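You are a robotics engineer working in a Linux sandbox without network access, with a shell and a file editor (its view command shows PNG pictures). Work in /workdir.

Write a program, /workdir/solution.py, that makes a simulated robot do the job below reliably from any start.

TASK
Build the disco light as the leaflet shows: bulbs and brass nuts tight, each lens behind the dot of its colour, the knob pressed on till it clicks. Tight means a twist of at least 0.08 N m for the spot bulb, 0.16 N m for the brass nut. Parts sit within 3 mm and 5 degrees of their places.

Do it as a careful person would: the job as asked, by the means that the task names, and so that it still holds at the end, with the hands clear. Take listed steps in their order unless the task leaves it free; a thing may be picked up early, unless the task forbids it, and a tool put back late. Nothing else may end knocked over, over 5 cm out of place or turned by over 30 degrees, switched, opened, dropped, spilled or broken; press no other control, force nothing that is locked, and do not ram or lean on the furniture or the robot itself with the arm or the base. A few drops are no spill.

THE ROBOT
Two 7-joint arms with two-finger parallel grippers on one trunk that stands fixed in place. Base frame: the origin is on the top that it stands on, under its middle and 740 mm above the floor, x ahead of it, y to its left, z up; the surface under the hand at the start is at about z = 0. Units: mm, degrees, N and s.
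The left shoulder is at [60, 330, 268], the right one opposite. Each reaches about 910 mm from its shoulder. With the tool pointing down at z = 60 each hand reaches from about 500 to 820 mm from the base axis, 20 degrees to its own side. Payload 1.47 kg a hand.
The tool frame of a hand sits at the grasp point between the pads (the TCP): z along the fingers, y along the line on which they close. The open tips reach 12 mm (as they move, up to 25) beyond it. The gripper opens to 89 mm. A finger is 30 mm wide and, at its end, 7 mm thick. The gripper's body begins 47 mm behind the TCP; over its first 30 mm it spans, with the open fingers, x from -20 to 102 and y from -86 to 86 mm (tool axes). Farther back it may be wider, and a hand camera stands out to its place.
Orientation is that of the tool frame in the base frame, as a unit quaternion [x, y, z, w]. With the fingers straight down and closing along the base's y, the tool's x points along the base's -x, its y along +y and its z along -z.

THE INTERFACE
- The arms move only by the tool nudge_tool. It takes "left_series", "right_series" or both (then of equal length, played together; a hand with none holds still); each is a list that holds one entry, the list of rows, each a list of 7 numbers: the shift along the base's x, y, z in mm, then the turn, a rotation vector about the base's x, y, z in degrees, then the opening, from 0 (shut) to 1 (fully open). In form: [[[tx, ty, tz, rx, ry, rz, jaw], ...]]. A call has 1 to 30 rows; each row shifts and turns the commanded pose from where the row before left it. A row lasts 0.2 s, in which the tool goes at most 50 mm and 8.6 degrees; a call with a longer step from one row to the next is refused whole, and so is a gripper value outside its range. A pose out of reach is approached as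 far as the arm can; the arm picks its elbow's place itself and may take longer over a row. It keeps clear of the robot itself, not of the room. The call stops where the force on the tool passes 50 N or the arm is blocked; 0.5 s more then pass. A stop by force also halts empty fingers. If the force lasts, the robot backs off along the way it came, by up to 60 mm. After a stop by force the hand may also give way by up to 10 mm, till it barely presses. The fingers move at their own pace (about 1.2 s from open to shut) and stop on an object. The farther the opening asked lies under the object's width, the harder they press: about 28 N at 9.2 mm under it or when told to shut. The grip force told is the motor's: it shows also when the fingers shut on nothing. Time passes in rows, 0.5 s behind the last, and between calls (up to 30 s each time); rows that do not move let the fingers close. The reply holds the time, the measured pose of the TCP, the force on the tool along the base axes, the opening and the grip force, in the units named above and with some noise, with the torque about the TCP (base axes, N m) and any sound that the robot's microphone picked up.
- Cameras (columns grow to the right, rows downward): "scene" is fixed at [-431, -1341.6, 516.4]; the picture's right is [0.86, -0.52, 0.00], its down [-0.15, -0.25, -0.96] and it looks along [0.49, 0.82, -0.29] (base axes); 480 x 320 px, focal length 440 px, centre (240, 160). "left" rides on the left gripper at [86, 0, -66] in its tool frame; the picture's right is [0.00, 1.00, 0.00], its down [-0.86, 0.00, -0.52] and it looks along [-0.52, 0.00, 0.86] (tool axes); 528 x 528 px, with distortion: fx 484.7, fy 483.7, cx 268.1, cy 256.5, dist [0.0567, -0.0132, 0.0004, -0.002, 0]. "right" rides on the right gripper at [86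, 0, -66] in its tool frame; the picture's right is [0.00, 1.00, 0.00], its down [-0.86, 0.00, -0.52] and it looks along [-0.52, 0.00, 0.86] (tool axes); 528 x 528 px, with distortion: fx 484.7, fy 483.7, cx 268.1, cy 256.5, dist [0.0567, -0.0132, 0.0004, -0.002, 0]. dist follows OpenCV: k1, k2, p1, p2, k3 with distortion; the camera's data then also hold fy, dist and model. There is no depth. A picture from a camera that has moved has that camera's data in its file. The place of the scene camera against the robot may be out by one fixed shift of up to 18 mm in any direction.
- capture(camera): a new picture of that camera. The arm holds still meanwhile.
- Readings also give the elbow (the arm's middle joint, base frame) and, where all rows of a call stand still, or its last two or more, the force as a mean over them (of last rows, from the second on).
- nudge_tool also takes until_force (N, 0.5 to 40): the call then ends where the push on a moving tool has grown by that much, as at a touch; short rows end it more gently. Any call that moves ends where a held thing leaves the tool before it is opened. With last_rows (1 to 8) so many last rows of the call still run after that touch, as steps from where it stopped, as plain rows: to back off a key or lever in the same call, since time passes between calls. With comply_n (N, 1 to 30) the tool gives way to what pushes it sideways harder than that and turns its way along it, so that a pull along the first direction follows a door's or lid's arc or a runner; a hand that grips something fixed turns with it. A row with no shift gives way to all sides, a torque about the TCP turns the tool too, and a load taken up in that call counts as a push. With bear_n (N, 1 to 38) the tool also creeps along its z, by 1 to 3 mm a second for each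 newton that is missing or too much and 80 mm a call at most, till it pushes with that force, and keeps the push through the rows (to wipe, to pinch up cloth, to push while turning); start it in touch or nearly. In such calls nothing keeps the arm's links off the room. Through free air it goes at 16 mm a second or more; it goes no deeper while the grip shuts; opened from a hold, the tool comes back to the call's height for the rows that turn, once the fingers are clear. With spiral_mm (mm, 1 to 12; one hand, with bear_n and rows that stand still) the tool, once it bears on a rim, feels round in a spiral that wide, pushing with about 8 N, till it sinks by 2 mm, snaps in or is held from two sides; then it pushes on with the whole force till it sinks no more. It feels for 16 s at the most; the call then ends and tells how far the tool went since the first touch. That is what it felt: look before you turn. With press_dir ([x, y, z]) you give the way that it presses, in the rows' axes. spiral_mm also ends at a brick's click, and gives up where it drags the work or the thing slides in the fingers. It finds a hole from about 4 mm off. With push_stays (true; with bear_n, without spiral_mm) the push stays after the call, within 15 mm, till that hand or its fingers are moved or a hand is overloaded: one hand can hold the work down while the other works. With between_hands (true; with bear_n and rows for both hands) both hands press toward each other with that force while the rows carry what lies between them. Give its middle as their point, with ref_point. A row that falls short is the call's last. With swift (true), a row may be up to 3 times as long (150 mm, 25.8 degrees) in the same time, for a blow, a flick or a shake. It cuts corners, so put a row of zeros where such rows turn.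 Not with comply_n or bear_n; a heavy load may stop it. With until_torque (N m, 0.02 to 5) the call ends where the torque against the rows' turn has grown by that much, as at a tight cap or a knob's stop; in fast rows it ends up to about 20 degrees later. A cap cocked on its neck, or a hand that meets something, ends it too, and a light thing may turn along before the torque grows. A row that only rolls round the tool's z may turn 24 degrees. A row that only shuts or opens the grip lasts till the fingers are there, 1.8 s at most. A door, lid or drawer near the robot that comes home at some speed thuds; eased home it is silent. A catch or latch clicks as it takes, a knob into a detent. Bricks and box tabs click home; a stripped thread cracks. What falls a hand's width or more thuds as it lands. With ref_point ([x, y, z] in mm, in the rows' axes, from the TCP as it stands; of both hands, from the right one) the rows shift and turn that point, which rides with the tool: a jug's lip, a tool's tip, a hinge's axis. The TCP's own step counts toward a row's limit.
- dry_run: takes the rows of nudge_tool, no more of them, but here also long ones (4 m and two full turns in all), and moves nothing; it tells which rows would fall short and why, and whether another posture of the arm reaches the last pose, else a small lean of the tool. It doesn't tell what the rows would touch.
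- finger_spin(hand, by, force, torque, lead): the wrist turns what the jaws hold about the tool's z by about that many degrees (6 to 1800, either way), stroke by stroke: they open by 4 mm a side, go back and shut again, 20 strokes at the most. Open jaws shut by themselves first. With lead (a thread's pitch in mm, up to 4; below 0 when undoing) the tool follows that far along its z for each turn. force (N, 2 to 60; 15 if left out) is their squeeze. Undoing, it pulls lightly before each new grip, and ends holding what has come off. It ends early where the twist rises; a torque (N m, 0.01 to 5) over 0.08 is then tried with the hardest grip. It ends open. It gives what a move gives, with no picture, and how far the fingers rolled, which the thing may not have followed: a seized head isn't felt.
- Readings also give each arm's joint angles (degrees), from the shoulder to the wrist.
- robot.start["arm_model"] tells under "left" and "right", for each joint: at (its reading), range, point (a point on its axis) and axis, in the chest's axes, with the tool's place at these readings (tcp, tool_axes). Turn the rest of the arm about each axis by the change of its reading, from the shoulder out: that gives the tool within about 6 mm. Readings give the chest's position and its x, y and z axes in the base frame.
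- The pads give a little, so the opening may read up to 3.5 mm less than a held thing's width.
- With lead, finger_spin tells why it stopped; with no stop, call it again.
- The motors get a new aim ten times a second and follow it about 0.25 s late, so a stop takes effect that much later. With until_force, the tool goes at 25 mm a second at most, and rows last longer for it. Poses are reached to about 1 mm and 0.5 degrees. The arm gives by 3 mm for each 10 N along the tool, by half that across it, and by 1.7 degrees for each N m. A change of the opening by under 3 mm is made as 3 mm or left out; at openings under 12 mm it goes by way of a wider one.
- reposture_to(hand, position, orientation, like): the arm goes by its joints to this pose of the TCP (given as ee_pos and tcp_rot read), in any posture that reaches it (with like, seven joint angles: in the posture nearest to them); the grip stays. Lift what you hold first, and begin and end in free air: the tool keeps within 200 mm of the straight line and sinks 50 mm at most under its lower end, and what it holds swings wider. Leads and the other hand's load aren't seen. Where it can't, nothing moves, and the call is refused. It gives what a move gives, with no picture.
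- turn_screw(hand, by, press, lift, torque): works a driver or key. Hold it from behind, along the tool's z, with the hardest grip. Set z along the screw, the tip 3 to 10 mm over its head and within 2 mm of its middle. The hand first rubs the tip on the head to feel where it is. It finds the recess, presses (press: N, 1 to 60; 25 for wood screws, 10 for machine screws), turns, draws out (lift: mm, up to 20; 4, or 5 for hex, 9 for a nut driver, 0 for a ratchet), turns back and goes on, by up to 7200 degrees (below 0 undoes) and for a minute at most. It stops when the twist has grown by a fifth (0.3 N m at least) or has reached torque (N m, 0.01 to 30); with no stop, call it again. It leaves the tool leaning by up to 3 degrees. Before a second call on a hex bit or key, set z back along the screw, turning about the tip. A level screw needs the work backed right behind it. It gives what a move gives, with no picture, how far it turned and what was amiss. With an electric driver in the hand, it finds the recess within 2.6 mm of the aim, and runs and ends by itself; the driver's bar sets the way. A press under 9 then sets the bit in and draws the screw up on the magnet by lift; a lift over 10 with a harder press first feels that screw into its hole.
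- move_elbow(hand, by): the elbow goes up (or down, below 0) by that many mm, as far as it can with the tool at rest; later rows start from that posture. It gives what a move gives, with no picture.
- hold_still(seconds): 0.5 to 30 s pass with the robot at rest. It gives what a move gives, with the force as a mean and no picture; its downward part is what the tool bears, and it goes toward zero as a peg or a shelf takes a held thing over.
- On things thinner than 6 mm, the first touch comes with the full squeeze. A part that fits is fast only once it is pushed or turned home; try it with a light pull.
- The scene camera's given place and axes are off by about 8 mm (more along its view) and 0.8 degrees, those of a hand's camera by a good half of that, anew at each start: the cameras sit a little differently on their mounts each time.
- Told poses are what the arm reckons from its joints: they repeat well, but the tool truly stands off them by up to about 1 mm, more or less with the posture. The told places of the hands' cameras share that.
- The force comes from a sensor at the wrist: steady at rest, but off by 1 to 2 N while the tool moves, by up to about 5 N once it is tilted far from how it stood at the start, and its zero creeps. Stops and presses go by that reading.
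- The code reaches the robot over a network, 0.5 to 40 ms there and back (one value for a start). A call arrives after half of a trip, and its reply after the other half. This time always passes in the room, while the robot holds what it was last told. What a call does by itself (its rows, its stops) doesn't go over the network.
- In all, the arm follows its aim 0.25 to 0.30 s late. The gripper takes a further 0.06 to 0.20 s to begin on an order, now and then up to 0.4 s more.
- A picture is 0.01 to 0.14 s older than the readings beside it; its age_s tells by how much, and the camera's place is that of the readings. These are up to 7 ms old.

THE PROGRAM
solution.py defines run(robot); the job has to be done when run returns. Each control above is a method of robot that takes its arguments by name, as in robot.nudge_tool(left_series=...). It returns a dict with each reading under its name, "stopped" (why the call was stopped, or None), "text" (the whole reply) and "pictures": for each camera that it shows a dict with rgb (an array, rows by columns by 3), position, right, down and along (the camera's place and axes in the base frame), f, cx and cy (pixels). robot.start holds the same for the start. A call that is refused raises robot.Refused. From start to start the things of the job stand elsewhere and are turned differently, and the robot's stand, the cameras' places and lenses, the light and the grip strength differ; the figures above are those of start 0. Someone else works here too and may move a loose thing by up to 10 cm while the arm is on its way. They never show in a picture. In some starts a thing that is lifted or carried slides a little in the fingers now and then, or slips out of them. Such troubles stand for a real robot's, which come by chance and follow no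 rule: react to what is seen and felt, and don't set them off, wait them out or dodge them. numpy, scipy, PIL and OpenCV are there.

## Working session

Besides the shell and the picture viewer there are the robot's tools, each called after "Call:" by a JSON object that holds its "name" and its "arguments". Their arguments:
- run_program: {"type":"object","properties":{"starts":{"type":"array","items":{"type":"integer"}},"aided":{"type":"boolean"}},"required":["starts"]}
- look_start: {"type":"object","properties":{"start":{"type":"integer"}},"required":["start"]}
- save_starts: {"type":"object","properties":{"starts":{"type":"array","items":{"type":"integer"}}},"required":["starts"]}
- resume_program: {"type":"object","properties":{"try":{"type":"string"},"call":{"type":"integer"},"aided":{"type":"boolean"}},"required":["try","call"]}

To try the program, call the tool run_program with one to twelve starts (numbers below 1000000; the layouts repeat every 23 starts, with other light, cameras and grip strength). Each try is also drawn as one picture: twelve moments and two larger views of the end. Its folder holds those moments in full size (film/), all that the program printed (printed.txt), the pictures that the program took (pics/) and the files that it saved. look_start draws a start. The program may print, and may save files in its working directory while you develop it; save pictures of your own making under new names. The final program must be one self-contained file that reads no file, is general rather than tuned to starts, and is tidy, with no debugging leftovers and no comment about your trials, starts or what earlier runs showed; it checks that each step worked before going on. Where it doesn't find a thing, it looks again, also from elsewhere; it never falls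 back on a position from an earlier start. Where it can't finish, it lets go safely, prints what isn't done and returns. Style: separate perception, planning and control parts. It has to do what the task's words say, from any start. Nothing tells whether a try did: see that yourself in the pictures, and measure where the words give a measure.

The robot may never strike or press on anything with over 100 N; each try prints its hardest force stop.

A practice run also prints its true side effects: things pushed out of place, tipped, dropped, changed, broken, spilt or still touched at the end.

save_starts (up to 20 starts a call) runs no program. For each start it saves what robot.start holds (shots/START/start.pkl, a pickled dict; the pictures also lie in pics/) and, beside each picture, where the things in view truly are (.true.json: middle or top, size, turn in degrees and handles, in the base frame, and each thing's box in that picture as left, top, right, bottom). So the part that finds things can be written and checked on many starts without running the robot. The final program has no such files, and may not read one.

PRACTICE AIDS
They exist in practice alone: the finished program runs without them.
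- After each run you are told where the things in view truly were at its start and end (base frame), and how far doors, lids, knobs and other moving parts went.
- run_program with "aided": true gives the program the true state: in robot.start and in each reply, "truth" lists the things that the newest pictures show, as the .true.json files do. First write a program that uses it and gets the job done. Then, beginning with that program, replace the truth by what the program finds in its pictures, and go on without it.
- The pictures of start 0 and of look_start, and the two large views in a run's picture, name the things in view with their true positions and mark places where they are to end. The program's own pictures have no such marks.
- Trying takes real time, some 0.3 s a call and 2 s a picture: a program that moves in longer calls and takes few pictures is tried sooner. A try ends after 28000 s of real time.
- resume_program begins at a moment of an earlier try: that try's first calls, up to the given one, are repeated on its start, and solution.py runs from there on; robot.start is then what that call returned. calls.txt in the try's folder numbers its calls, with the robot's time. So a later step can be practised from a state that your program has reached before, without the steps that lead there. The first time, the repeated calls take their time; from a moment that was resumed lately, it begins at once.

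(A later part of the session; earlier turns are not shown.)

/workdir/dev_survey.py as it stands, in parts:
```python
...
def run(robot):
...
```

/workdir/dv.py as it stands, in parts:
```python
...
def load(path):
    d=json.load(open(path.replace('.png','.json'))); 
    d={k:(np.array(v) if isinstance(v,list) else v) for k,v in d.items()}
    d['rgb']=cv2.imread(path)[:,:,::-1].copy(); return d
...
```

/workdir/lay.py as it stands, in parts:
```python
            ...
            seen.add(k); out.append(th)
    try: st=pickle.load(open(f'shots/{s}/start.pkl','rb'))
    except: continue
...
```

```bash
cd /workdir; ls; ls runs src; cat src/a_base.py; cat src/d_kin.py; cat dev_survey.py
```

```text
ba.pkl
ba.py
ba2.py
common.py
dev_survey.py
dv.py
lay.py
mos.py
pics
runs
shots
solution.py
src
start0
v
runs:
002_start1
004_start0
005_start0
006_start1
008_start1
009_start1
010_start1
011_start7

src:
a_base.py
d_kin.py
"""Builds the disco light of the leaflet: knob, bulbs, barrels, lenses, front plate, nuts.

Units are mm, degrees, N and s, in the robot's base frame. The file has five parts:
shapes (what the things and the robot look like), perception (where the things are),
planning (how a hand gets there), control (moving the arms) and the job itself.
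"""
import itertools
from dataclasses import dataclass, field

import cv2
import numpy as np
from scipy.optimize import least_squares
from scipy.spatial.transform import Rotation

# ======================================================================================
# Shapes
# ======================================================================================

UP = np.array([0.0, 0.0, 1.0])
TOOL_DOWN = np.diag([-1.0, 1.0, -1.0])


def turn(vector):
    """Rotation matrix of a rotation vector in degrees."""
    return cv2.Rodrigues(np.radians(np.asarray(vector, float)))[0]


def turn_vector(matrix):
    return Rotation.from_matrix(matrix).as_rotvec(degrees=True)


def yawed(angle):
    return turn([0, 0, angle])


def wrapped(angle, period=360.0):
    return (angle + period / 2) % period - period / 2


def bearing(vector):
    return float(np.degrees(np.arctan2(vector[1], vector[0])))


def flat_distance(a, b):
    return float(np.hypot(a[0] - b[0], a[1] - b[1]))


def ring(radius, height, count=48, centre=(0.0, 0.0)):
    angle = np.linspace(0, 2 * np.pi, count, endpoint=False)
    return np.column_stack([centre[0] + radius * np.cos(angle), centre[1] + radius * np.sin(angle),
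                            np.full(count, float(height))])


class Pose:
    """A place and a turn; pose(points) carries points from its own frame to the outer one."""

    def __init__(self, place, axes=None):
        self.place = np.array(place, float)
        self.axes = np.eye(3) if axes is None else np.array(axes, float)

    def __call__(self, points):
        return np.asarray(points, float) @ self.axes.T + self.place

    def __mul__(self, inner):
        return Pose(self(inner.place), self.axes @ inner.axes)

    def inverse(self):
        return Pose(-self.axes.T @ self.place, self.axes.T)

    def shifted(self, shift):
        return Pose(self.place + shift, self.axes)

    def raised(self, height):
        return self.shifted(UP * height)

    def changed(self, change):
        """Shifted by change[:3] and turned by change[3:6], both in its own axes."""
        return self * Pose(change[:3], turn(change[3:6]))

    @property
    def yaw(self):
        return bearing(self.axes[:, 0])

    @property
    def tilt(self):
        return float(np.degrees(np.arccos(np.clip(self.axes[2, 2], -1, 1))))


def tool_axes(heading, lean=0.0):
    """Fingers down, the camera looking along heading; lean tips the fingers along heading."""
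    return yawed(heading) @ turn([0, -lean, 0]) @ TOOL_DOWN


# ---- The robot ----

HANDS = ('right', 'left')
COLUMN = {'right': np.array([60.0, -330.0, 0.0]), 'left': np.array([60.0, 330.0, 0.0])}
FULL_OPENING = 89.0
CAMERA_MOUNT = Pose([86, 0, -66], turn([0, -31.08, 0]) @ yawed(90))


def tip_depth(opening):
    """How far the finger tips reach beyond the TCP; they swing on 55 mm links."""
    return float(np.sqrt(55.0 ** 2 - (opening / 2 - 9) ** 2) - 30)


def box_corners(xs, ys, zs):
    return np.array(list(itertools.product(xs, ys, zs)), float)


def finger_pieces(opening):
    """Convex pieces of both fingers, as corner points in the tool frame."""
    y, z = opening / 2, tip_depth(opening)
    pieces = [box_corners((-16, 16), (y, y + 7), (z - 42, z)),
              box_corners((-11, 11), (y + 7, y + 13), (z - 42, z - 11)),
              np.array([(x, y + out, z - back) for x in (-13, 13)
                        for out, back in ((-2, 42), (16, 42), (42, 66), (42, 80), (-2, 66))])]
    return pieces + [piece * (1, -1, 1) for piece in pieces]


BODY_PIECES = [
    np.vstack([box_corners((-24, 24), (-52, 52), (-46,)), box_corners((-38, 38), (-48, 48), (-152,))]),
    box_corners((-58, -30), (-18, 18), (-118, -82)),
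    np.array([(x, y, z) for y in (-21, 21) for x, z in ((98, -62), (112, -82), (45, -122), (34, -100))]),
    np.vstack([ring(40, -152, 12), ring(40, -280, 12)])]

# ======================================================================================
# Planning
# ======================================================================================


class Kinematics:
    """One arm's joints, from the robot's own arm model. Postures keep the elbow on top."""

    JOINT_MARGIN = np.array([10, 15, 10, 3, 10, 10, 20])
    STRAIGHTEST_ELBOW = 28.0

    def __init__(self, hand, model, chest):
        self.hand = hand
        self.reading = np.array(model['at'], float)
        self.range = np.array(model['range'], float)
        self.points = np.array(model['point'], float) + chest
        self.axes = np.array(model['axis'], float)
        self.axes /= np.linalg.norm(self.axes, axis=1, keepdims=True)
        self.tool = Pose(np.array(model['tcp']) + chest,
                         Rotation.from_matrix(np.array(model['tool_axes']).T).as_matrix())

    def chain(self, joints):
        """The tool's pose, and a point and the direction of each joint axis."""
        moved, points, axes = Pose(np.zeros(3)), [], []
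        for point, axis, angle in zip(self.points, self.axes, joints - self.reading):
            points.append(moved(point))
            axes.append(moved.axes @ axis)
            about = turn(axis * angle)
            moved = moved * Pose(point - about @ point, about)
        return moved * self.tool, np.array(points), np.array(axes)

    def tool_pose(self, joints):
        return self.chain(joints)[0]

    def posture(self, pose):
        """Joint angles that reach the pose with room to spare, or None."""
        swing = bearing(pose([0, 0, -245]) - COLUMN[self.hand]) * np.sign(self.axes[0, 2])
        joints = np.array([swing, -10, 0, 125, 0, 70, 0], float)
        wrong = self.tool_pose(joints).axes.T @ pose.axes
        roll = np.degrees(np.arctan2(wrong[1, 0] - wrong[0, 1], wrong[0, 0] + wrong[1, 1]))
        joints[6] = roll * np.sign(self.axes[6] @ self.tool.axes[:, 2])
        for _ in range(30):
            tool, points, axes = self.chain(joints)
            error = np.r_[(pose.place - tool.place) / 300, np.radians(turn_vector(pose.axes @ tool.axes.T))]
            jacobian = np.r_[np.cross(axes, tool.place - points).T / 300, axes.T]
            inverse = jacobian.T @ np.linalg.inv(jacobian @ jacobian.T + 1e-4 * np.eye(6))
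            untwist = -np.radians(joints) * (0, 0, 0.7, 0, 0.2, 0, 0)
            step = np.degrees(inverse @ (error - jacobian @ untwist) + untwist)
            joints += step * min(1.0, 25 / max(np.abs(step).max(), 1e-9))
            if np.abs(step).max() < 0.1:
                break
        joints[6] = wrapped(joints[6])
        inside = np.minimum(joints - self.range[:, 0], self.range[:, 1] - joints) > self.JOINT_MARGIN
        if np.abs(error).max() < 3e-3 and inside.all() and joints[3] > self.STRAIGHTEST_ELBOW:
            return joints
        return None


def camera_pose(target, distance, heading, steepness):
    """Tool pose whose camera looks at target along heading, that steeply downward."""
    axes = tool_axes(heading, 58.92 - steepness)
    eye = np.asarray(target, float) - distance * axes @ CAMERA_MOUNT.axes[:, 2]
    return Pose(eye - axes @ CAMERA_MOUNT.place, axes)


def survey_poses():
    """Right-hand poses whose pictures together cover the bench within reach."""
    near = [(swing, 250, 500, 72) for swing in (-85, -50, -15, 20, 55, 90)]
    far = [(swing, 520, 500, 86) for swing in (65, 35, 5, -25, -55)]
    return [camera_pose(COLUMN['right'] + yawed(swing) @ (radius, 0, 0), distance, swing + 180, steepness)
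            for swing, radius, distance, steepness in near + far]


def parking_pose(hand):
    swing = -88 if hand == 'right' else 65
    return Pose(COLUMN[hand] + yawed(swing) @ (430, 0, 350), tool_axes(swing + 180))

import pickle
def run(robot):
    st=robot.start; last=st; log=[]
    K={h:Kinematics(h,st['arm_model'][h],np.array(st['chest position'])) for h in HANDS}
    S={'last':st}
    def cur(h): return Pose(S['last'][h+'_ee_pos'],Rotation.from_quat(S['last'][h+'_tcp_rot']).as_matrix())
    def travel(h,pose,jaw=1.0):
        q1=K[h].posture(pose)
        if q1 is None: print('no ik',h,pose.place); return False
        q0=np.array(S['last'][h+'_joint angles']); 
        way=[K[h].tool_pose(q0+(q1-q0)*s) for s in np.linspace(0,1,11)]
        L=sum(np.linalg.norm(a.place-b.place) for a,b in zip(way,way[1:])); A=sum(np.linalg.norm(turn_vector(a.axes@b.axes.T)) for a,b in zip(way,way[1:]))
        n=int(max(L/35,A/7))+1
        way=[cur(h)]+[K[h].tool_pose(q0+(q1-q0)*s) for s in np.linspace(0,1,n+1)[1:-1]]+[pose]
        rows=[[*map(float,b.place-a.place),*map(float,turn_vector(b.axes@a.axes.T)),jaw] for a,b in zip(way,way[1:])]
        while rows:
            S['last']=robot.nudge_tool(**{h+'_series':[rows[:30]]}); rows=rows[30:]
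        d=np.array(S['last'][h+'_joint angles'])-q1
        print(h,n,np.round(q1),'drift',np.round(d),np.round(cur(h).place-pose.place,1),S['last']['stopped'],'minz',round(min(w.place[2] for w in way)))
        if np.abs(d).max()>10:
            S['last']=robot.reposture_to(hand=h,position=pose.place.tolist(),orientation=Rotation.from_matrix(pose.axes).as_quat().tolist(),like=q1.tolist())
        return True
    truth={}
    def cap(h,tag):
        r=robot.capture(camera=h)
        log.append(dict(tag=tag,hand=h,pic=r['pictures'][h],p=S['last'][h+'_ee_pos'],w=S['last'][h+'_gripper_width'],truth=r['truth']))
        for t in r['truth']: truth[t['name']]=t
    travel('left',parking_pose('left'))
    for p in survey_poses():
        if travel('right',p): cap('right','survey')
    c=truth['disco light case']; mid=np.array([*c['centre'][:2],55])
    for h in HANDS:
        sw=bearing(mid-COLUMN[h])
        for off,d,el in ([(-100,330,58),(-50,420,66),(0,330,50),(50,420,66),(100,330,58)] if h=='right' else [(-130,330,58),(-80,360,62),(0,330,75),(80,360,62),(130,330,58)]):
            if travel(h,camera_pose(mid,d,sw+180+off,el)): cap(h,'calib')
        travel(h,parking_pose(h))
    pickle.dump(log,open('log.pkl','wb'))
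```

```bash
cd /workdir; ls runs/011_start7 runs/011_start7/pics | head -60; cat runs/011_start7/printed.txt | cut -c1-400 | head -70; cat runs/011_start7/calls.txt | cut -c1-260 | head -70
```

```text
runs/011_start7:
calls.txt
film
film.png
pics
printed.txt
solution.py

runs/011_start7/pics:
000_left.json
000_left.png
000_right.json
000_right.png
000_scene.json
000_scene.png
007_right.json
007_right.png
011_right.json
011_right.png
014_right.json
014_right.png
018_right.json
018_right.png
021_right.json
021_right.png
025_right.json
025_right.png
027_right.json
027_right.png
031_right.json
031_right.png
034_right.json
034_right.png
038_right.json
038_right.png
041_right.json
041_right.png
045_right.json
045_right.png
047_right.json
047_right.png
050_right.json
050_right.png
052_right.json
052_right.png
054_right.json
054_right.png
062_left.json
062_left.png
left 35 [-65.  -9.   0. 107.  -0.  82.  -0.] drift [ 82.  -6.  -5.  12.  -5.  -4. -59.] [ 204.3 -452.   -37.4] None minz 285
right 14 [-85. -37.   0. 127.  -0.  78.  -0.] drift [ 34.  -4. -21.  -1. -18.   3.  17.] [-0.3 -0.   0. ] None minz 327
right 6 [-50. -37.   0. 127.  -0.  78.   0.] drift [-17.  -1.  11.  -0.   8.   1.  -8.] [ 0.  -0.4  0.5] None minz 391
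right 6 [-15. -37.   0. 127.  -0.  78.   0.] drift [-17.  -1.  11.  -0.   9.   1.  -8.] [-0.5  0.8  0.9] None minz 391
right 6 [ 20. -37.   0. 127.  -0.  78.   0.] drift [-17.  -1.  11.  -0.   9.   1.  -9.] [-0.   0.1  0.1] None minz 392
right 6 [ 55. -37.   0. 127.  -0.  78.   0.] drift [-20.  -1.  13.  -0.  10.   1.  -9.] [-0.   0.   0.6] None minz 391
right 6 [ 90. -37.   0. 127.  -0.  78.  -0.] drift [-20.  -1.  13.  -0.  10.   1. -10.] [-0.7  0.   0. ] None minz 391
right 8 [ 65. -14.   0. 114.  -0.  54.  -0.] drift [ 9. -0. -8.  0. -3. -0.  2.] [1.  0.4 0.1] None minz 392
right 8 [ 35. -14.   0. 114.  -0.  54.   0.] drift [ 25.  -1. -22.  -0.  -9.   1.   6.] [-1.1 -0.2 -0.6] None minz 401
right 8 [  5. -14.   0. 114.  -0.  54.   0.] drift [ 15.  -1. -14.  -0.  -4.   0.   3.] [-0.3  0.2  1. ] None minz 400
right 8 [-25. -14.   0. 114.  -0.  54.   0.] drift [ 17.  -1. -15.   0.  -5.   0.   3.] [ 0.2 -0.4  0.1] None minz 400
right 8 [-55. -14.   0. 114.  -0.  54.   0.] drift [ 18.  -1. -15.   0.  -6.   0.   4.] [-0.6  0.7  0.1] None minz 401
right 16 [ 12. -40.  -0. 144.   1.  76.  81.] drift [-45. -10.  32.  -1.  24.   7. -25.] [-0.6 -0.5  0.8] None minz 270
right 8 [ 21. -29.   0. 124.  -4.  80.  42.] drift [ 1.  0. -1. -0. -0.  0.  0.] [ 0.5  0.1 -0.2] None minz 270
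right 8 [ 30.  -7.   0. 119.  -0.  77.   0.] drift [ 1. -0. -1.  0. -0. -0. -0.] [-0.2  0.1 -0.3] None minz 256
right 8 [ 40. -29.  -0. 124.   4.  80. -42.] drift [ 4. -0. -3.  0. -1. -0.  2.] [-0.9 -0.7 -0.2] None minz 256
right 8 [ 49. -40.   0. 144.  -1.  76. -81.] drift [ 6.  0. -5. -0. -3.  0.  4.] [0.9 0.6 0.7] None minz 270
right 32 [-88.  -9.  -0. 107.  -0.  82.  -0.] drift [ 66.  -9. -56.  -1. -15.   2.  13.] [ 0.5  0.4 -0.6] None minz 271
left 19 [  73.    8.    0.  101.   -1.   71. -122.] drift [-24.   1.  26.  -1.  -4.   1.   3.] [-0.2 -0.1  0.2] None minz 270
left 8 [ 72.  23.   0.  75.   3.  81. -73.] drift [ -2.  -8.   2.  13.  -2.  -5. -24.] [ -5.8  34.7 -14.4] None minz 271
Traceback (most recent call last):
  File "solution.py", line 238, in run
    if travel(h,camera_pose(mid,d,sw+180+off,el)): cap(h,'calib')
       ~~~~~~^^^^^^^^^^^^^^^^^^^^^^^^^^^^^^^^^^^^
  File "solution.py", line 224, in travel
    S['last']=robot.reposture_to(hand=h,position=pose.place.tolist(),orientation=Rotation.from_matrix(pose.axes).as_quat().tolist(),like=q1.tolist())
              ~~~~~~~~~~~~~~~~~~^^^^^^^^^^^^^^^^^^^^^^^^^^^^^^^^^^^^^^^^^^^^^^^^^^^^^^^^^^^^^^^^^^^^^^^^^^^^^^^^^^^^^^^^^^^^^^^^^^^^^^^^^^^^^^^^^^^^^
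Refused: it found no way there; nothing moved
1 3.1 s nudge_tool
2 4.8 s nudge_tool
3 5.8 s reposture_to
4 9.2 s nudge_tool
5 10.6 s reposture_to
6 10.6 s capture
7 12.4 s nudge_tool
8 13.5 s reposture_to
9 13.5 s capture
10 15.3 s nudge_tool
11 16.4 s reposture_to
12 16.4 s capture
13 18.2 s nudge_tool
14 19.3 s reposture_to
15 19.3 s capture
16 21.1 s nudge_tool
17 22.1 s reposture_to
18 22.2 s capture
19 23.9 s nudge_tool
20 25.0 s reposture_to
21 25.0 s capture
22 27.4 s nudge_tool
23 27.4 s capture
24 29.6 s nudge_tool
25 30.8 s reposture_to
26 30.8 s capture
27 33.0 s nudge_tool
28 34.1 s reposture_to
29 34.1 s capture
30 36.3 s nudge_tool
31 37.3 s reposture_to
32 37.3 s capture
33 39.5 s nudge_tool
34 40.6 s reposture_to
35 40.6 s capture
36 44.4 s nudge_tool
37 46.0 s reposture_to
38 46.0 s capture
39 48.2 s nudge_tool
40 48.2 s capture
41 50.4 s nudge_tool
42 50.4 s capture
43 52.6 s nudge_tool
44 52.6 s capture
45 54.8 s nudge_tool
46 54.8 s capture
47 61.4 s nudge_tool
48 62.4 s nudge_tool
49 64.4 s reposture_to
50 68.7 s nudge_tool
51 69.9 s reposture_to
52 69.9 s capture
53 71.5 s nudge_tool
```

View /workdir/runs/011_start7/film.png

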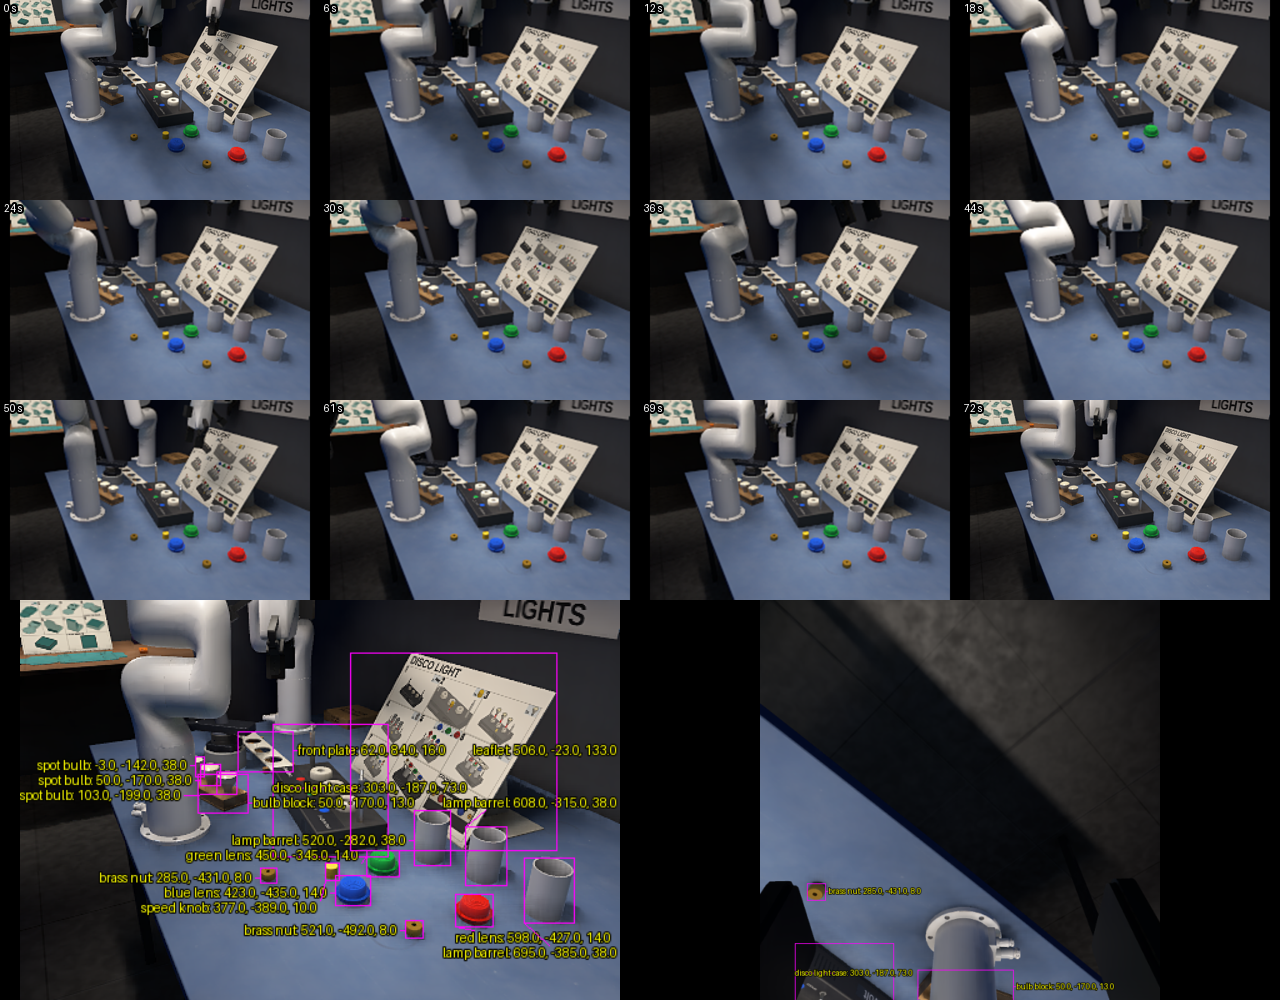

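```bash
cd /workdir; cat dv.py; cat mos.py; python3 - <<'E'
import pickle,numpy as np,cv2
from mos import mosaic
out=[]
for s in (7,11,12,13,0,22,17,8):
    st=pickle.load(open(f'shots/{s}/start.pkl','rb'))
    p=st['pictures']['scene']
    xs=np.arange(1200,-500,-4.);ys=np.arange(1000,-1100,-4.)
    X,Y=np.meshgrid(xs,ys,indexing='ij')
    P=np.stack([X,Y,0*X],-1)-np.array(p['position'])
    z=P@np.array(p['along']);u=P@np.array(p['right'])/z*p['f']+p['cx'];v=P@np.array(p['down'])/z*p['f']+p['cy']
    u[z<1]=-9
    im=cv2.remap(np.array(p['rgb']),u.astype('f4'),v.astype('f4'),cv2.INTER_LINEAR)[...,::-1].copy()
    im=np.clip((im/255.)**0.6*255,0,255).astype('u1')
    for x in range(-400,1200,200):
        cv2.line(im,(0,int((1200-x)/4)),(8,int((1200-x)/4)),(0,255,255));cv2.putText(im,str(x),(8,int((1200-x)/4)),0,0.35,(0,255,255))
    for c in((60,330),(60,-330),(0,0)):
        cv2.circle(im,(int((1000-c[1])/4),int((1200-c[0])/4)),12,(0,0,255))
    cv2.circle(im,(int((1000-330)/4),int((1200-60)/4)),100,(0,255,0))
    cv2.putText(im,str(s),(60,20),0,0.6,(0,255,255))
    cv2.imwrite(f'v/o{s}.png',im);out.append(f'v/o{s}.png')
import subprocess
subprocess.run(['python3','mos.py','v/o.png','4','0.9']+out)
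E
```

```text
import numpy as np, cv2, json, glob
def load(path):
    d=json.load(open(path.replace('.png','.json'))); 
    d={k:(np.array(v) if isinstance(v,list) else v) for k,v in d.items()}
    d['rgb']=cv2.imread(path)[:,:,::-1].copy(); return d
def proj(d,P):
    P=np.asarray(P,float); Q=(P-d['position'])@np.array([d['right'],d['down'],d['along']]).T
    x=Q[...,0]/Q[...,2]; y=Q[...,1]/Q[...,2]
    k1,k2,p1,p2,k3=d.get('dist',np.zeros(5)); r2=x*x+y*y; g=1+k1*r2+k2*r2**2+k3*r2**3
    return np.stack([d['f']*(x*g+2*p1*x*y+p2*(r2+2*x*x))+d['cx'], d.get('fy',d['f'])*(y*g+p1*(r2+2*y*y)+2*p2*x*y)+d['cy']],-1)
def rect(d,o,u,v,ur,vr,s=3,grid=20,gamma=0.6):
    us=np.arange(ur[0],ur[1],1/s); vs=np.arange(vr[0],vr[1],1/s)
    P=np.array(o)+us[None,:,None]*np.array(u)+vs[:,None,None]*np.array(v)
    m=proj(d,P).astype(np.float32)
    im=cv2.remap(np.ascontiguousarray(d['rgb'][:,:,::-1]),m[...,0],m[...,1],cv2.INTER_CUBIC)
    im=(255*(im/255.)**gamma).astype('uint8')
    if grid:
        ov=im.copy()
        for a in range(int(np.ceil(ur[0]/grid))*grid,int(ur[1]),grid):
            x=int(round((a-ur[0])*s)); cv2.line(ov,(x,0),(x,im.shape[0]),(0,255,255),1); cv2.putText(im,str(a),(x+1,10),0,0.33,(0,0,255),1);cv2.putText(ov,str(a),(x+1,10),0,0.33,(0,0,255),1)
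        for a in range(int(np.ceil(vr[0]/grid))*grid,int(vr[1]),grid):
            y=int(round((a-vr[0])*s)); cv2.line(ov,(0,y),(im.shape[1],y),(0,255,255),1); cv2.putText(im,str(a),(0,y-1),0,0.33,(0,0,255),1);cv2.putText(ov,str(a),(0,y-1),0,0.33,(0,0,255),1)
        im=cv2.addWeighted(im,0.7,ov,0.3,0)
    return im
import sys,cv2,numpy as np
def mosaic(files,out,cols=3,scale=1.0,label=True):
    ims=[]
    for f in files:
        im=cv2.imread(f) if isinstance(f,str) else f
        if scale!=1: im=cv2.resize(im,None,fx=scale,fy=scale,interpolation=cv2.INTER_CUBIC if scale>1 else cv2.INTER_AREA)
        if label and isinstance(f,str): cv2.putText(im,f[-34:],(3,12),0,0.42,(0,255,255),1)
        ims.append(im)
    h=max(i.shape[0] for i in ims); w=max(i.shape[1] for i in ims)
    rows=(len(ims)+cols-1)//cols
    M=np.zeros((rows*h,cols*w,3),np.uint8)
    for k,i in enumerate(ims):
        M[k//cols*h:k//cols*h+i.shape[0],k%cols*w:k%cols*w+i.shape[1]]=i
    cv2.imwrite(out,M)
if __name__=='__main__':
    mosaic(sys.argv[4:],sys.argv[1],int(sys.argv[2]),float(sys.argv[3]))
```

View /workdir/v/o.png

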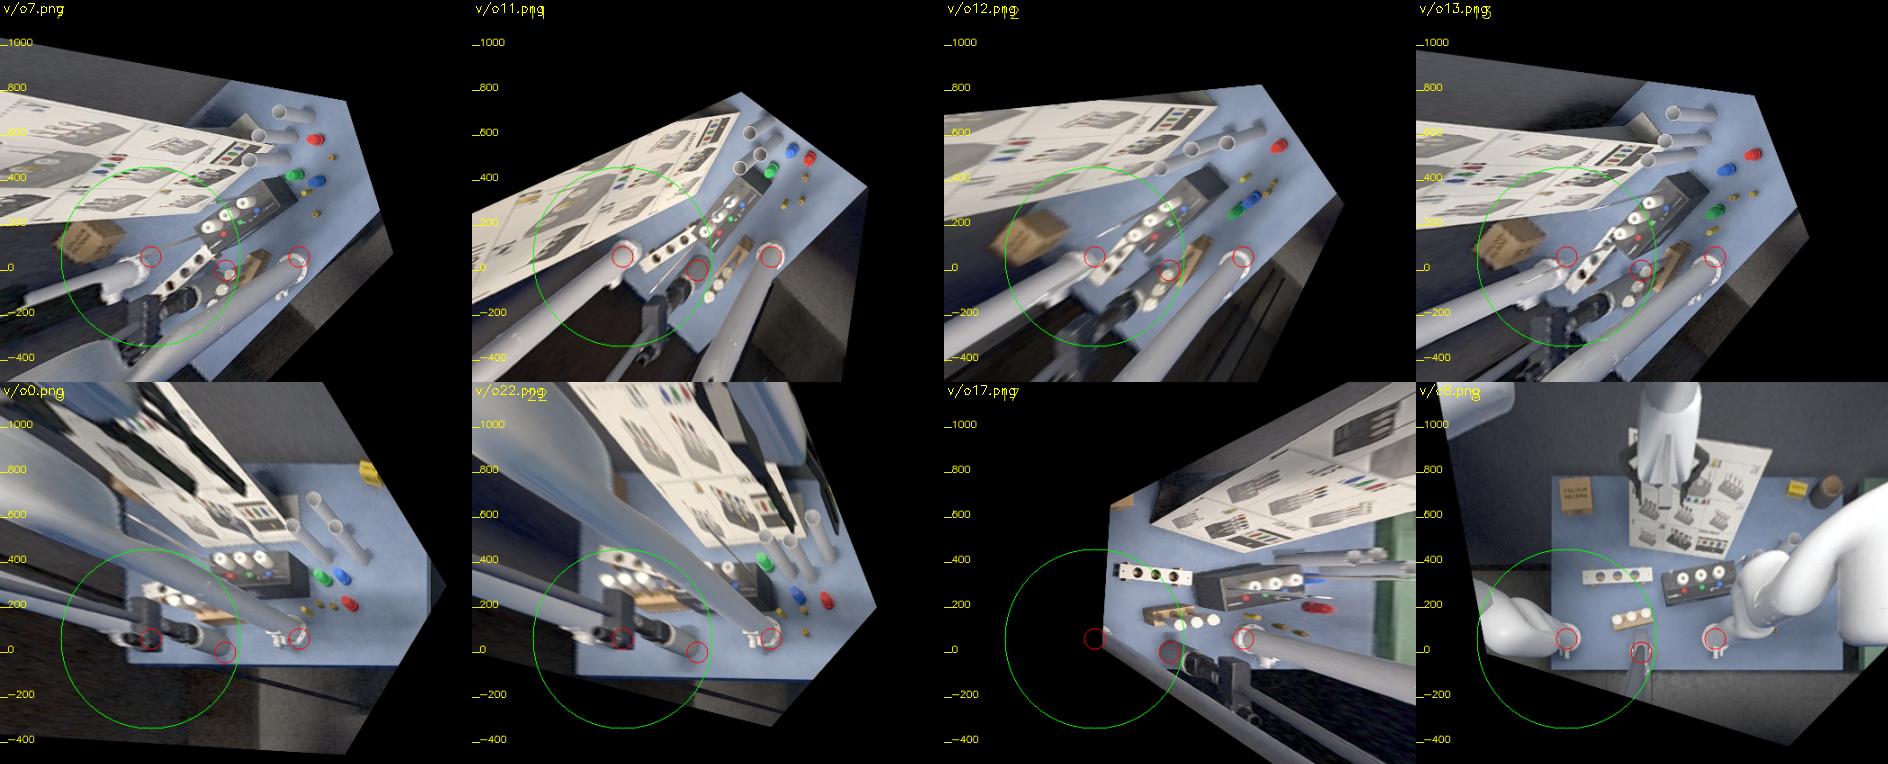

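```bash
cd /workdir
cat common.py; cat shots/7/pics/000_left.true.json | head -c 1800; echo; cat shots/7/pics/000_left.json; cat ba2.py | head -60
```

```text
import numpy as np, cv2, json, pickle
from scipy.spatial.transform import Rotation as Rot
DOWN=np.diag([-1.,1,-1])
def Rz(a): return Rot.from_euler('z',a,degrees=True).as_matrix()
def Ry(a): return Rot.from_euler('y',a,degrees=True).as_matrix()
def Rx(a): return Rot.from_euler('x',a,degrees=True).as_matrix()
class Bot:
    def __init__(s,robot):
        s.r=robot; s.last=robot.start; s.p={}; s.R={}; s.j={}
        for h in('left','right'): s.sync(h); s.j[h]=s.last[h+'_gripper_width']/89
    def sync(s,h):
        s.p[h]=np.array(s.last[h+'_ee_pos'],float); s.R[h]=Rot.from_quat(s.last[h+'_tcp_rot']).as_matrix()
    def go(s,h,p,R=None,jaw=None,step=35,**kw):
        s.sync(h)
        p=np.array(p,float); R=s.R[h] if R is None else R
        jaw=s.j[h] if jaw is None else jaw
        d=p-s.p[h]; rv=Rot.from_matrix(R@s.R[h].T).as_rotvec(degrees=True)
        n=int(max(1,np.ceil(np.linalg.norm(d)/step),np.ceil(np.linalg.norm(rv)/7.5)))
        rows=[[*map(float,d/n),*map(float,rv/n),float(min(1,jaw))]]*n
        while rows:
            s.last=s.r.nudge_tool(**{h+'_series':[rows[:30]]},**kw); rows=rows[30:]
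            if s.last['stopped']: print('STOP',s.last['stopped']); break
        s.j[h]=jaw
        print(h,'->',np.round(p,1),'at',s.last[h+'_ee_pos'],s.last[h+'_joint angles'],s.last[h+'_ft_force'],s.last[h+'_torque'],s.last[h+'_gripper_width'],list(s.last.get('pictures',{})))
        return s.last
    def cap(s,c):
        r=s.r.capture(camera=c); return r
def campose(target,dist,az,el):
    """tool pose such that camera looks at target from dist; az heading of look; el degrees below horizontal"""
    R=Rz(az)@Ry(-(58.9-el))@DOWN
    al=R@np.array([-0.5163,0,0.8564])
    c=np.array(target,float)-dist*al
    return c-R@np.array([86,0,-66.]),R
class Kin:
    def __init__(s,m,chest):
        s.at=np.array(m['at']); s.lim=np.array(m['range']); s.pt=np.array(m['point'])+chest
        s.ax=np.array(m['axis']); s.ax/=np.linalg.norm(s.ax,axis=1)[:,None]
        s.tcp=np.array(m['tcp'])+chest; s.R0=Rot.from_matrix(np.array(m['tool_axes']).T).as_matrix()
    def fk(s,q):
        Rs=Rot.from_rotvec(s.ax*np.radians(np.array(q)-s.at)[:,None]).as_matrix()
        R=np.eye(3); t=np.zeros(3); P=np.zeros((7,3)); A=np.zeros((7,3))
        for i in range(7):
            P[i]=R@s.pt[i]+t; A[i]=R@s.ax[i]
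            t=t+R@(s.pt[i]-Rs[i]@s.pt[i]); R=R@Rs[i]
        return R@s.tcp+t,R@s.R0,P,A
    def ik(s,p,R,q):
        q=np.array(q,float)
        for it in range(60):
            p0,R0,P,A=s.fk(q)
            e=np.r_[(p-p0)/300,Rot.from_matrix(R@R0.T).as_rotvec()]
            J=np.r_[np.cross(A,p0-P).T/300,A.T]
            Ji=J.T@np.linalg.inv(J@J.T+1e-4*np.eye(6))
            g=np.zeros(7); g[2]=-np.radians(q[2])*0.5; g[4]=-np.radians(q[4])*0.1
            dq=np.degrees(Ji@e+g-Ji@(J@g)); m=np.abs(dq).max()
            q+=dq*min(1,25/max(m,1e-9)); q[6]=(q[6]+180)%360-180
            if m<0.05: break
        ok=np.abs(e).max()<3e-3 and (q>s.lim[:,0]).all() and (q<s.lim[:,1]).all()
        return q,ok
def setup(b):
    st=b.r.start; b.k={h:Kin(st['arm_model'][h],np.array(st['chest position'])) for h in('left','right')}
def seed(h,p):
    sg=1 if h=='right' else -1
    a=np.degrees(np.arctan2(p[1]+330*sg,p[0]-60)); return [sg*a,-10,0,125,0,70,0]
def rep(b,h,p,R,quiet=False):
    q,ok=b.k[h].ik(np.array(p,float),R,seed(h,p))
    t=b.last['t']
    try:
        b.last=b.r.reposture_to(hand=h,position=list(map(float,p)),orientation=list(map(float,Rot.from_matrix(R).as_quat())),like=list(map(float,q)))
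    except b.r.Refused as e:
        print('REFUSED',np.round(p),np.round(q),ok,e); return False
    if not quiet: print('rep',np.round(p,1),np.round(q),ok,'->',b.last[h+'_ee_pos'],b.last[h+'_joint angles'],round(b.last['t']-t,1),b.last['stopped'])
    return True
def view(b,h,t,d,az,el,log=None):
    p,R=campose(t,d,az,el)
    if rep(b,h,p,R):
        r=b.cap(h)
        if log is not None: log.append(dict(pic=r['pictures'][h],p=b.last[h+'_ee_pos'],q=b.last[h+'_tcp_rot'],j=b.last[h+'_joint angles'],keys=list(r.keys())))
STD=('t','stopped','text','pictures','truth','chest position','chest axes')
def show(b,r,tag,h='right'):
    b.last=r if h+'_ee_pos' in r else b.last
    ex={k:v for k,v in r.items() if k not in STD and not k.startswith(('left_','right_')) and 'joints allow' not in k}
    print(f"{tag}: t={r.get('t')} stop={r['stopped']} p={r.get(h+'_ee_pos')} F={r.get(h+'_ft_force')} T={r.get(h+'_torque')} w={r.get(h+'_gripper_width')} g={r.get(h+'_grasp_force')} q7={r.get(h+'_joint angles',[0])[-1]} {ex}")
    return r
def nud(b,rows,tag,h='right',**kw):
    return show(b,b.r.nudge_tool(**{h+'_series':[[list(map(float,x)) for x in rows]]},**kw),tag,h)
def tr(b,name,h='right'):
    r=b.r.capture(camera=h); print('   truth',[(t['name'],t['centre'],t['yaw'],t['tilt'],{k:v for k,v in t.items() if k not in('name','centre','yaw','tilt','size','box','foot_top_z')}) for t in r['truth'] if t['name'] in name.split(',')])
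def CW(x,y,z,pose=(322.31,-253.84,-82.22)):
    c,s=np.cos(np.radians(pose[2])),np.sin(np.radians(pose[2])); return np.array([pose[0]+c*x-s*y,pose[1]+s*x+c*y,z])
def down(b,dz,j,tag,h='right',step=20,**kw):
    n=int(np.ceil(abs(dz)/step)); return nud(b,[[0,0,-dz/n,0,0,0,j]]*n,tag,h,**kw)
def grip(b,w,tag,h='right'): return nud(b,[[0,0,0,0,0,0,w/89]],tag,h)
def pick(b,xy,z,yaw,wo,wg,top=260,h='right'):
    grip(b,wo,'open',h); rep(b,h,[*xy,top],Rz(yaw)@DOWN,True)
    down(b,top-z,wo/89,'down',h,step=30); grip(b,wg,'grip',h); down(b,z-top,wg/89,'up',h,step=30)
def show(b,r,tag,h='right'):
    b.last=r if h+'_ee_pos' in r else b.last
    ex={k:v for k,v in r.items() if k not in STD and not k.startswith(('left_','right_','stopped in')) and 'joints allow' not in k}
    if tag: print(f"{tag}: stop={str(r['stopped'])[:70]} p={r.get(h+'_ee_pos')} F={r.get(h+'_ft_force')} Tz={r.get(h+'_torque')[2]} w={r.get(h+'_gripper_width')} q7={r.get(h+'_joint angles',[0])[-1]} {ex}")
    return r
def pick(b,xy,z,yaw,wo,wg,top=260,h='right'):
    grip(b,wo,'',h); rep(b,h,[*xy,top],Rz(yaw)@DOWN,True)
    down(b,top-z,wo/89,'',h,step=30); grip(b,wg,'grip',h); down(b,z-top,wg/89,'',h,step=30)
def tr(b,name,h='right'):
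    r=b.r.capture(camera=h); print('   truth',[(t['centre'],t['yaw'],t['tilt'],t['foot_top_z']) for t in r['truth'] if t['name'] in name.split(',')])
{"time_s": 0.0, "things": [{"name": "disco light case", "centre": [303.0, -187.0, 73.0], "size": [310.0, 130.0, 147.0], "yaw": -55.0, "tilt": 0, "foot_top_z": [0.0, 147.0]}, {"name": "lamp barrel", "centre": [520.0, -282.0, 38.0], "size": [52.0, 52.0, 76.0], "yaw": 15.0, "tilt": 0, "foot_top_z": [0.0, 76.0]}, {"name": "red lens", "centre": [598.0, -427.0, 14.0], "size": [52.0, 52.0, 29.0], "yaw": 15.0, "tilt": 0, "foot_top_z": [0.0, 29.0]}, {"name": "lamp barrel", "centre": [608.0, -315.0, 38.0], "size": [52.0, 52.0, 76.0], "yaw": 24.0, "tilt": 0, "foot_top_z": [0.0, 76.0]}, {"name": "green lens", "centre": [450.0, -345.0, 14.0], "size": [52.0, 52.0, 29.0], "yaw": 51.0, "tilt": 0, "foot_top_z": [0.0, 29.0]}, {"name": "lamp barrel", "centre": [695.0, -385.0, 38.0], "size": [52.0, 52.0, 76.0], "yaw": 40.0, "tilt": 0, "foot_top_z": [0.0, 76.0]}, {"name": "blue lens", "centre": [423.0, -435.0, 14.0], "size": [52.0, 52.0, 29.0], "yaw": 26.0, "tilt": 0, "foot_top_z": [0.0, 29.0]}, {"name": "front plate", "centre": [62.0, 84.0, 16.0], "size": [300.0, 58.0, 4.0], "yaw": -47.0, "tilt": 0, "foot_top_z": [14.0, 18.0]}, {"name": "spot bulb", "centre": [-3.0, -142.0, 38.0], "size": [39.0, 39.0, 64.0], "yaw": 62.0, "tilt": 0, "foot_top_z": [6.0, 70.0]}, {"name": "spot bulb", "centre": [50.0, -170.0, 38.0], "size": [39.0, 39.0, 64.0], "yaw": 62.0, "tilt": 0, "foot_top_z": [6.0, 70.0]}, {"name": "spot bulb", "centre": [103.0, -199.0, 38.0], "size": [39.0, 39.0, 64.0], "yaw": 62.0, "tilt": 0, "foot_top_z": [6.0, 70.0]}, {"name": "brass nut", "centre": [285.0, -431.0, 8.0], "size": [24.0, 24.0, 16.0], "yaw": 32.0, "tilt": 0, "foot_top_z": [0.0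, 16.0]}, {"name": "brass nut", "centre": [521.0, -492.0, 8.0], "size": [24.0, 24.0, 16.0], "yaw": 48.0, "tilt": 0, "foot_top_z": [0.0, 16.0]}, {"n
{"position": [375.4, -31.1, 351.2], "right": [-0.0002, 1.0, 0.0006], "down": [0.8558, -0.0001, 0.5173], "along": [0.5173, 0.0006, -0.8558], "f": 484.7, "cx": 268.1, "cy": 256.5, "fy": 483.7, "dist": [0.0567, -0.0132, 0.0004, -0.002, 0], "model": "radial", "age_s": 0.028}exec(open('ba.py').read().split('obs=[]')[0])
x=pickle.load(open('ba.pkl','rb'))['tool']
pose=np.r_[W(x[6:9],[0,6,0])[:2],x[8]]
D=[cam(l,x,'tool') for l in log]
ux=W(pose,[1,0,0])-W(pose,[0,0,0]); uy=W(pose,[0,1,0])-W(pose,[0,0,0])
def top(i,z,ur,vr,s,grid=10): return rect(D[i],W(pose,[0,0,z]),ux,-uy,ur,vr,s=s,grid=grid,gamma=0.8)
def side(i,c,ur,vr,s,grid=5):
    v=np.array(c)-D[i]['position']; v[2]=0; v/=np.linalg.norm(v)
    return rect(D[i],c,[v[1],-v[0],0],[0,0,-1],ur,vr,s=s,grid=grid,gamma=0.8)
if __name__=='__main__':
    print(pose)
    ims=[top(1,50,(-170,170),(-80,80),2.8),top(6,50,(-170,170),(-80,80),2.8),top(2,64,(-170,170),(-80,80),2.8),top(3,64,(-170,170),(-80,80),2.8),top(2,147,(-170,170),(-80,80),2.8),top(3,147,(-170,170),(-80,80),2.8)]
    mosaic(ims,'v/a.png',2,1)
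```

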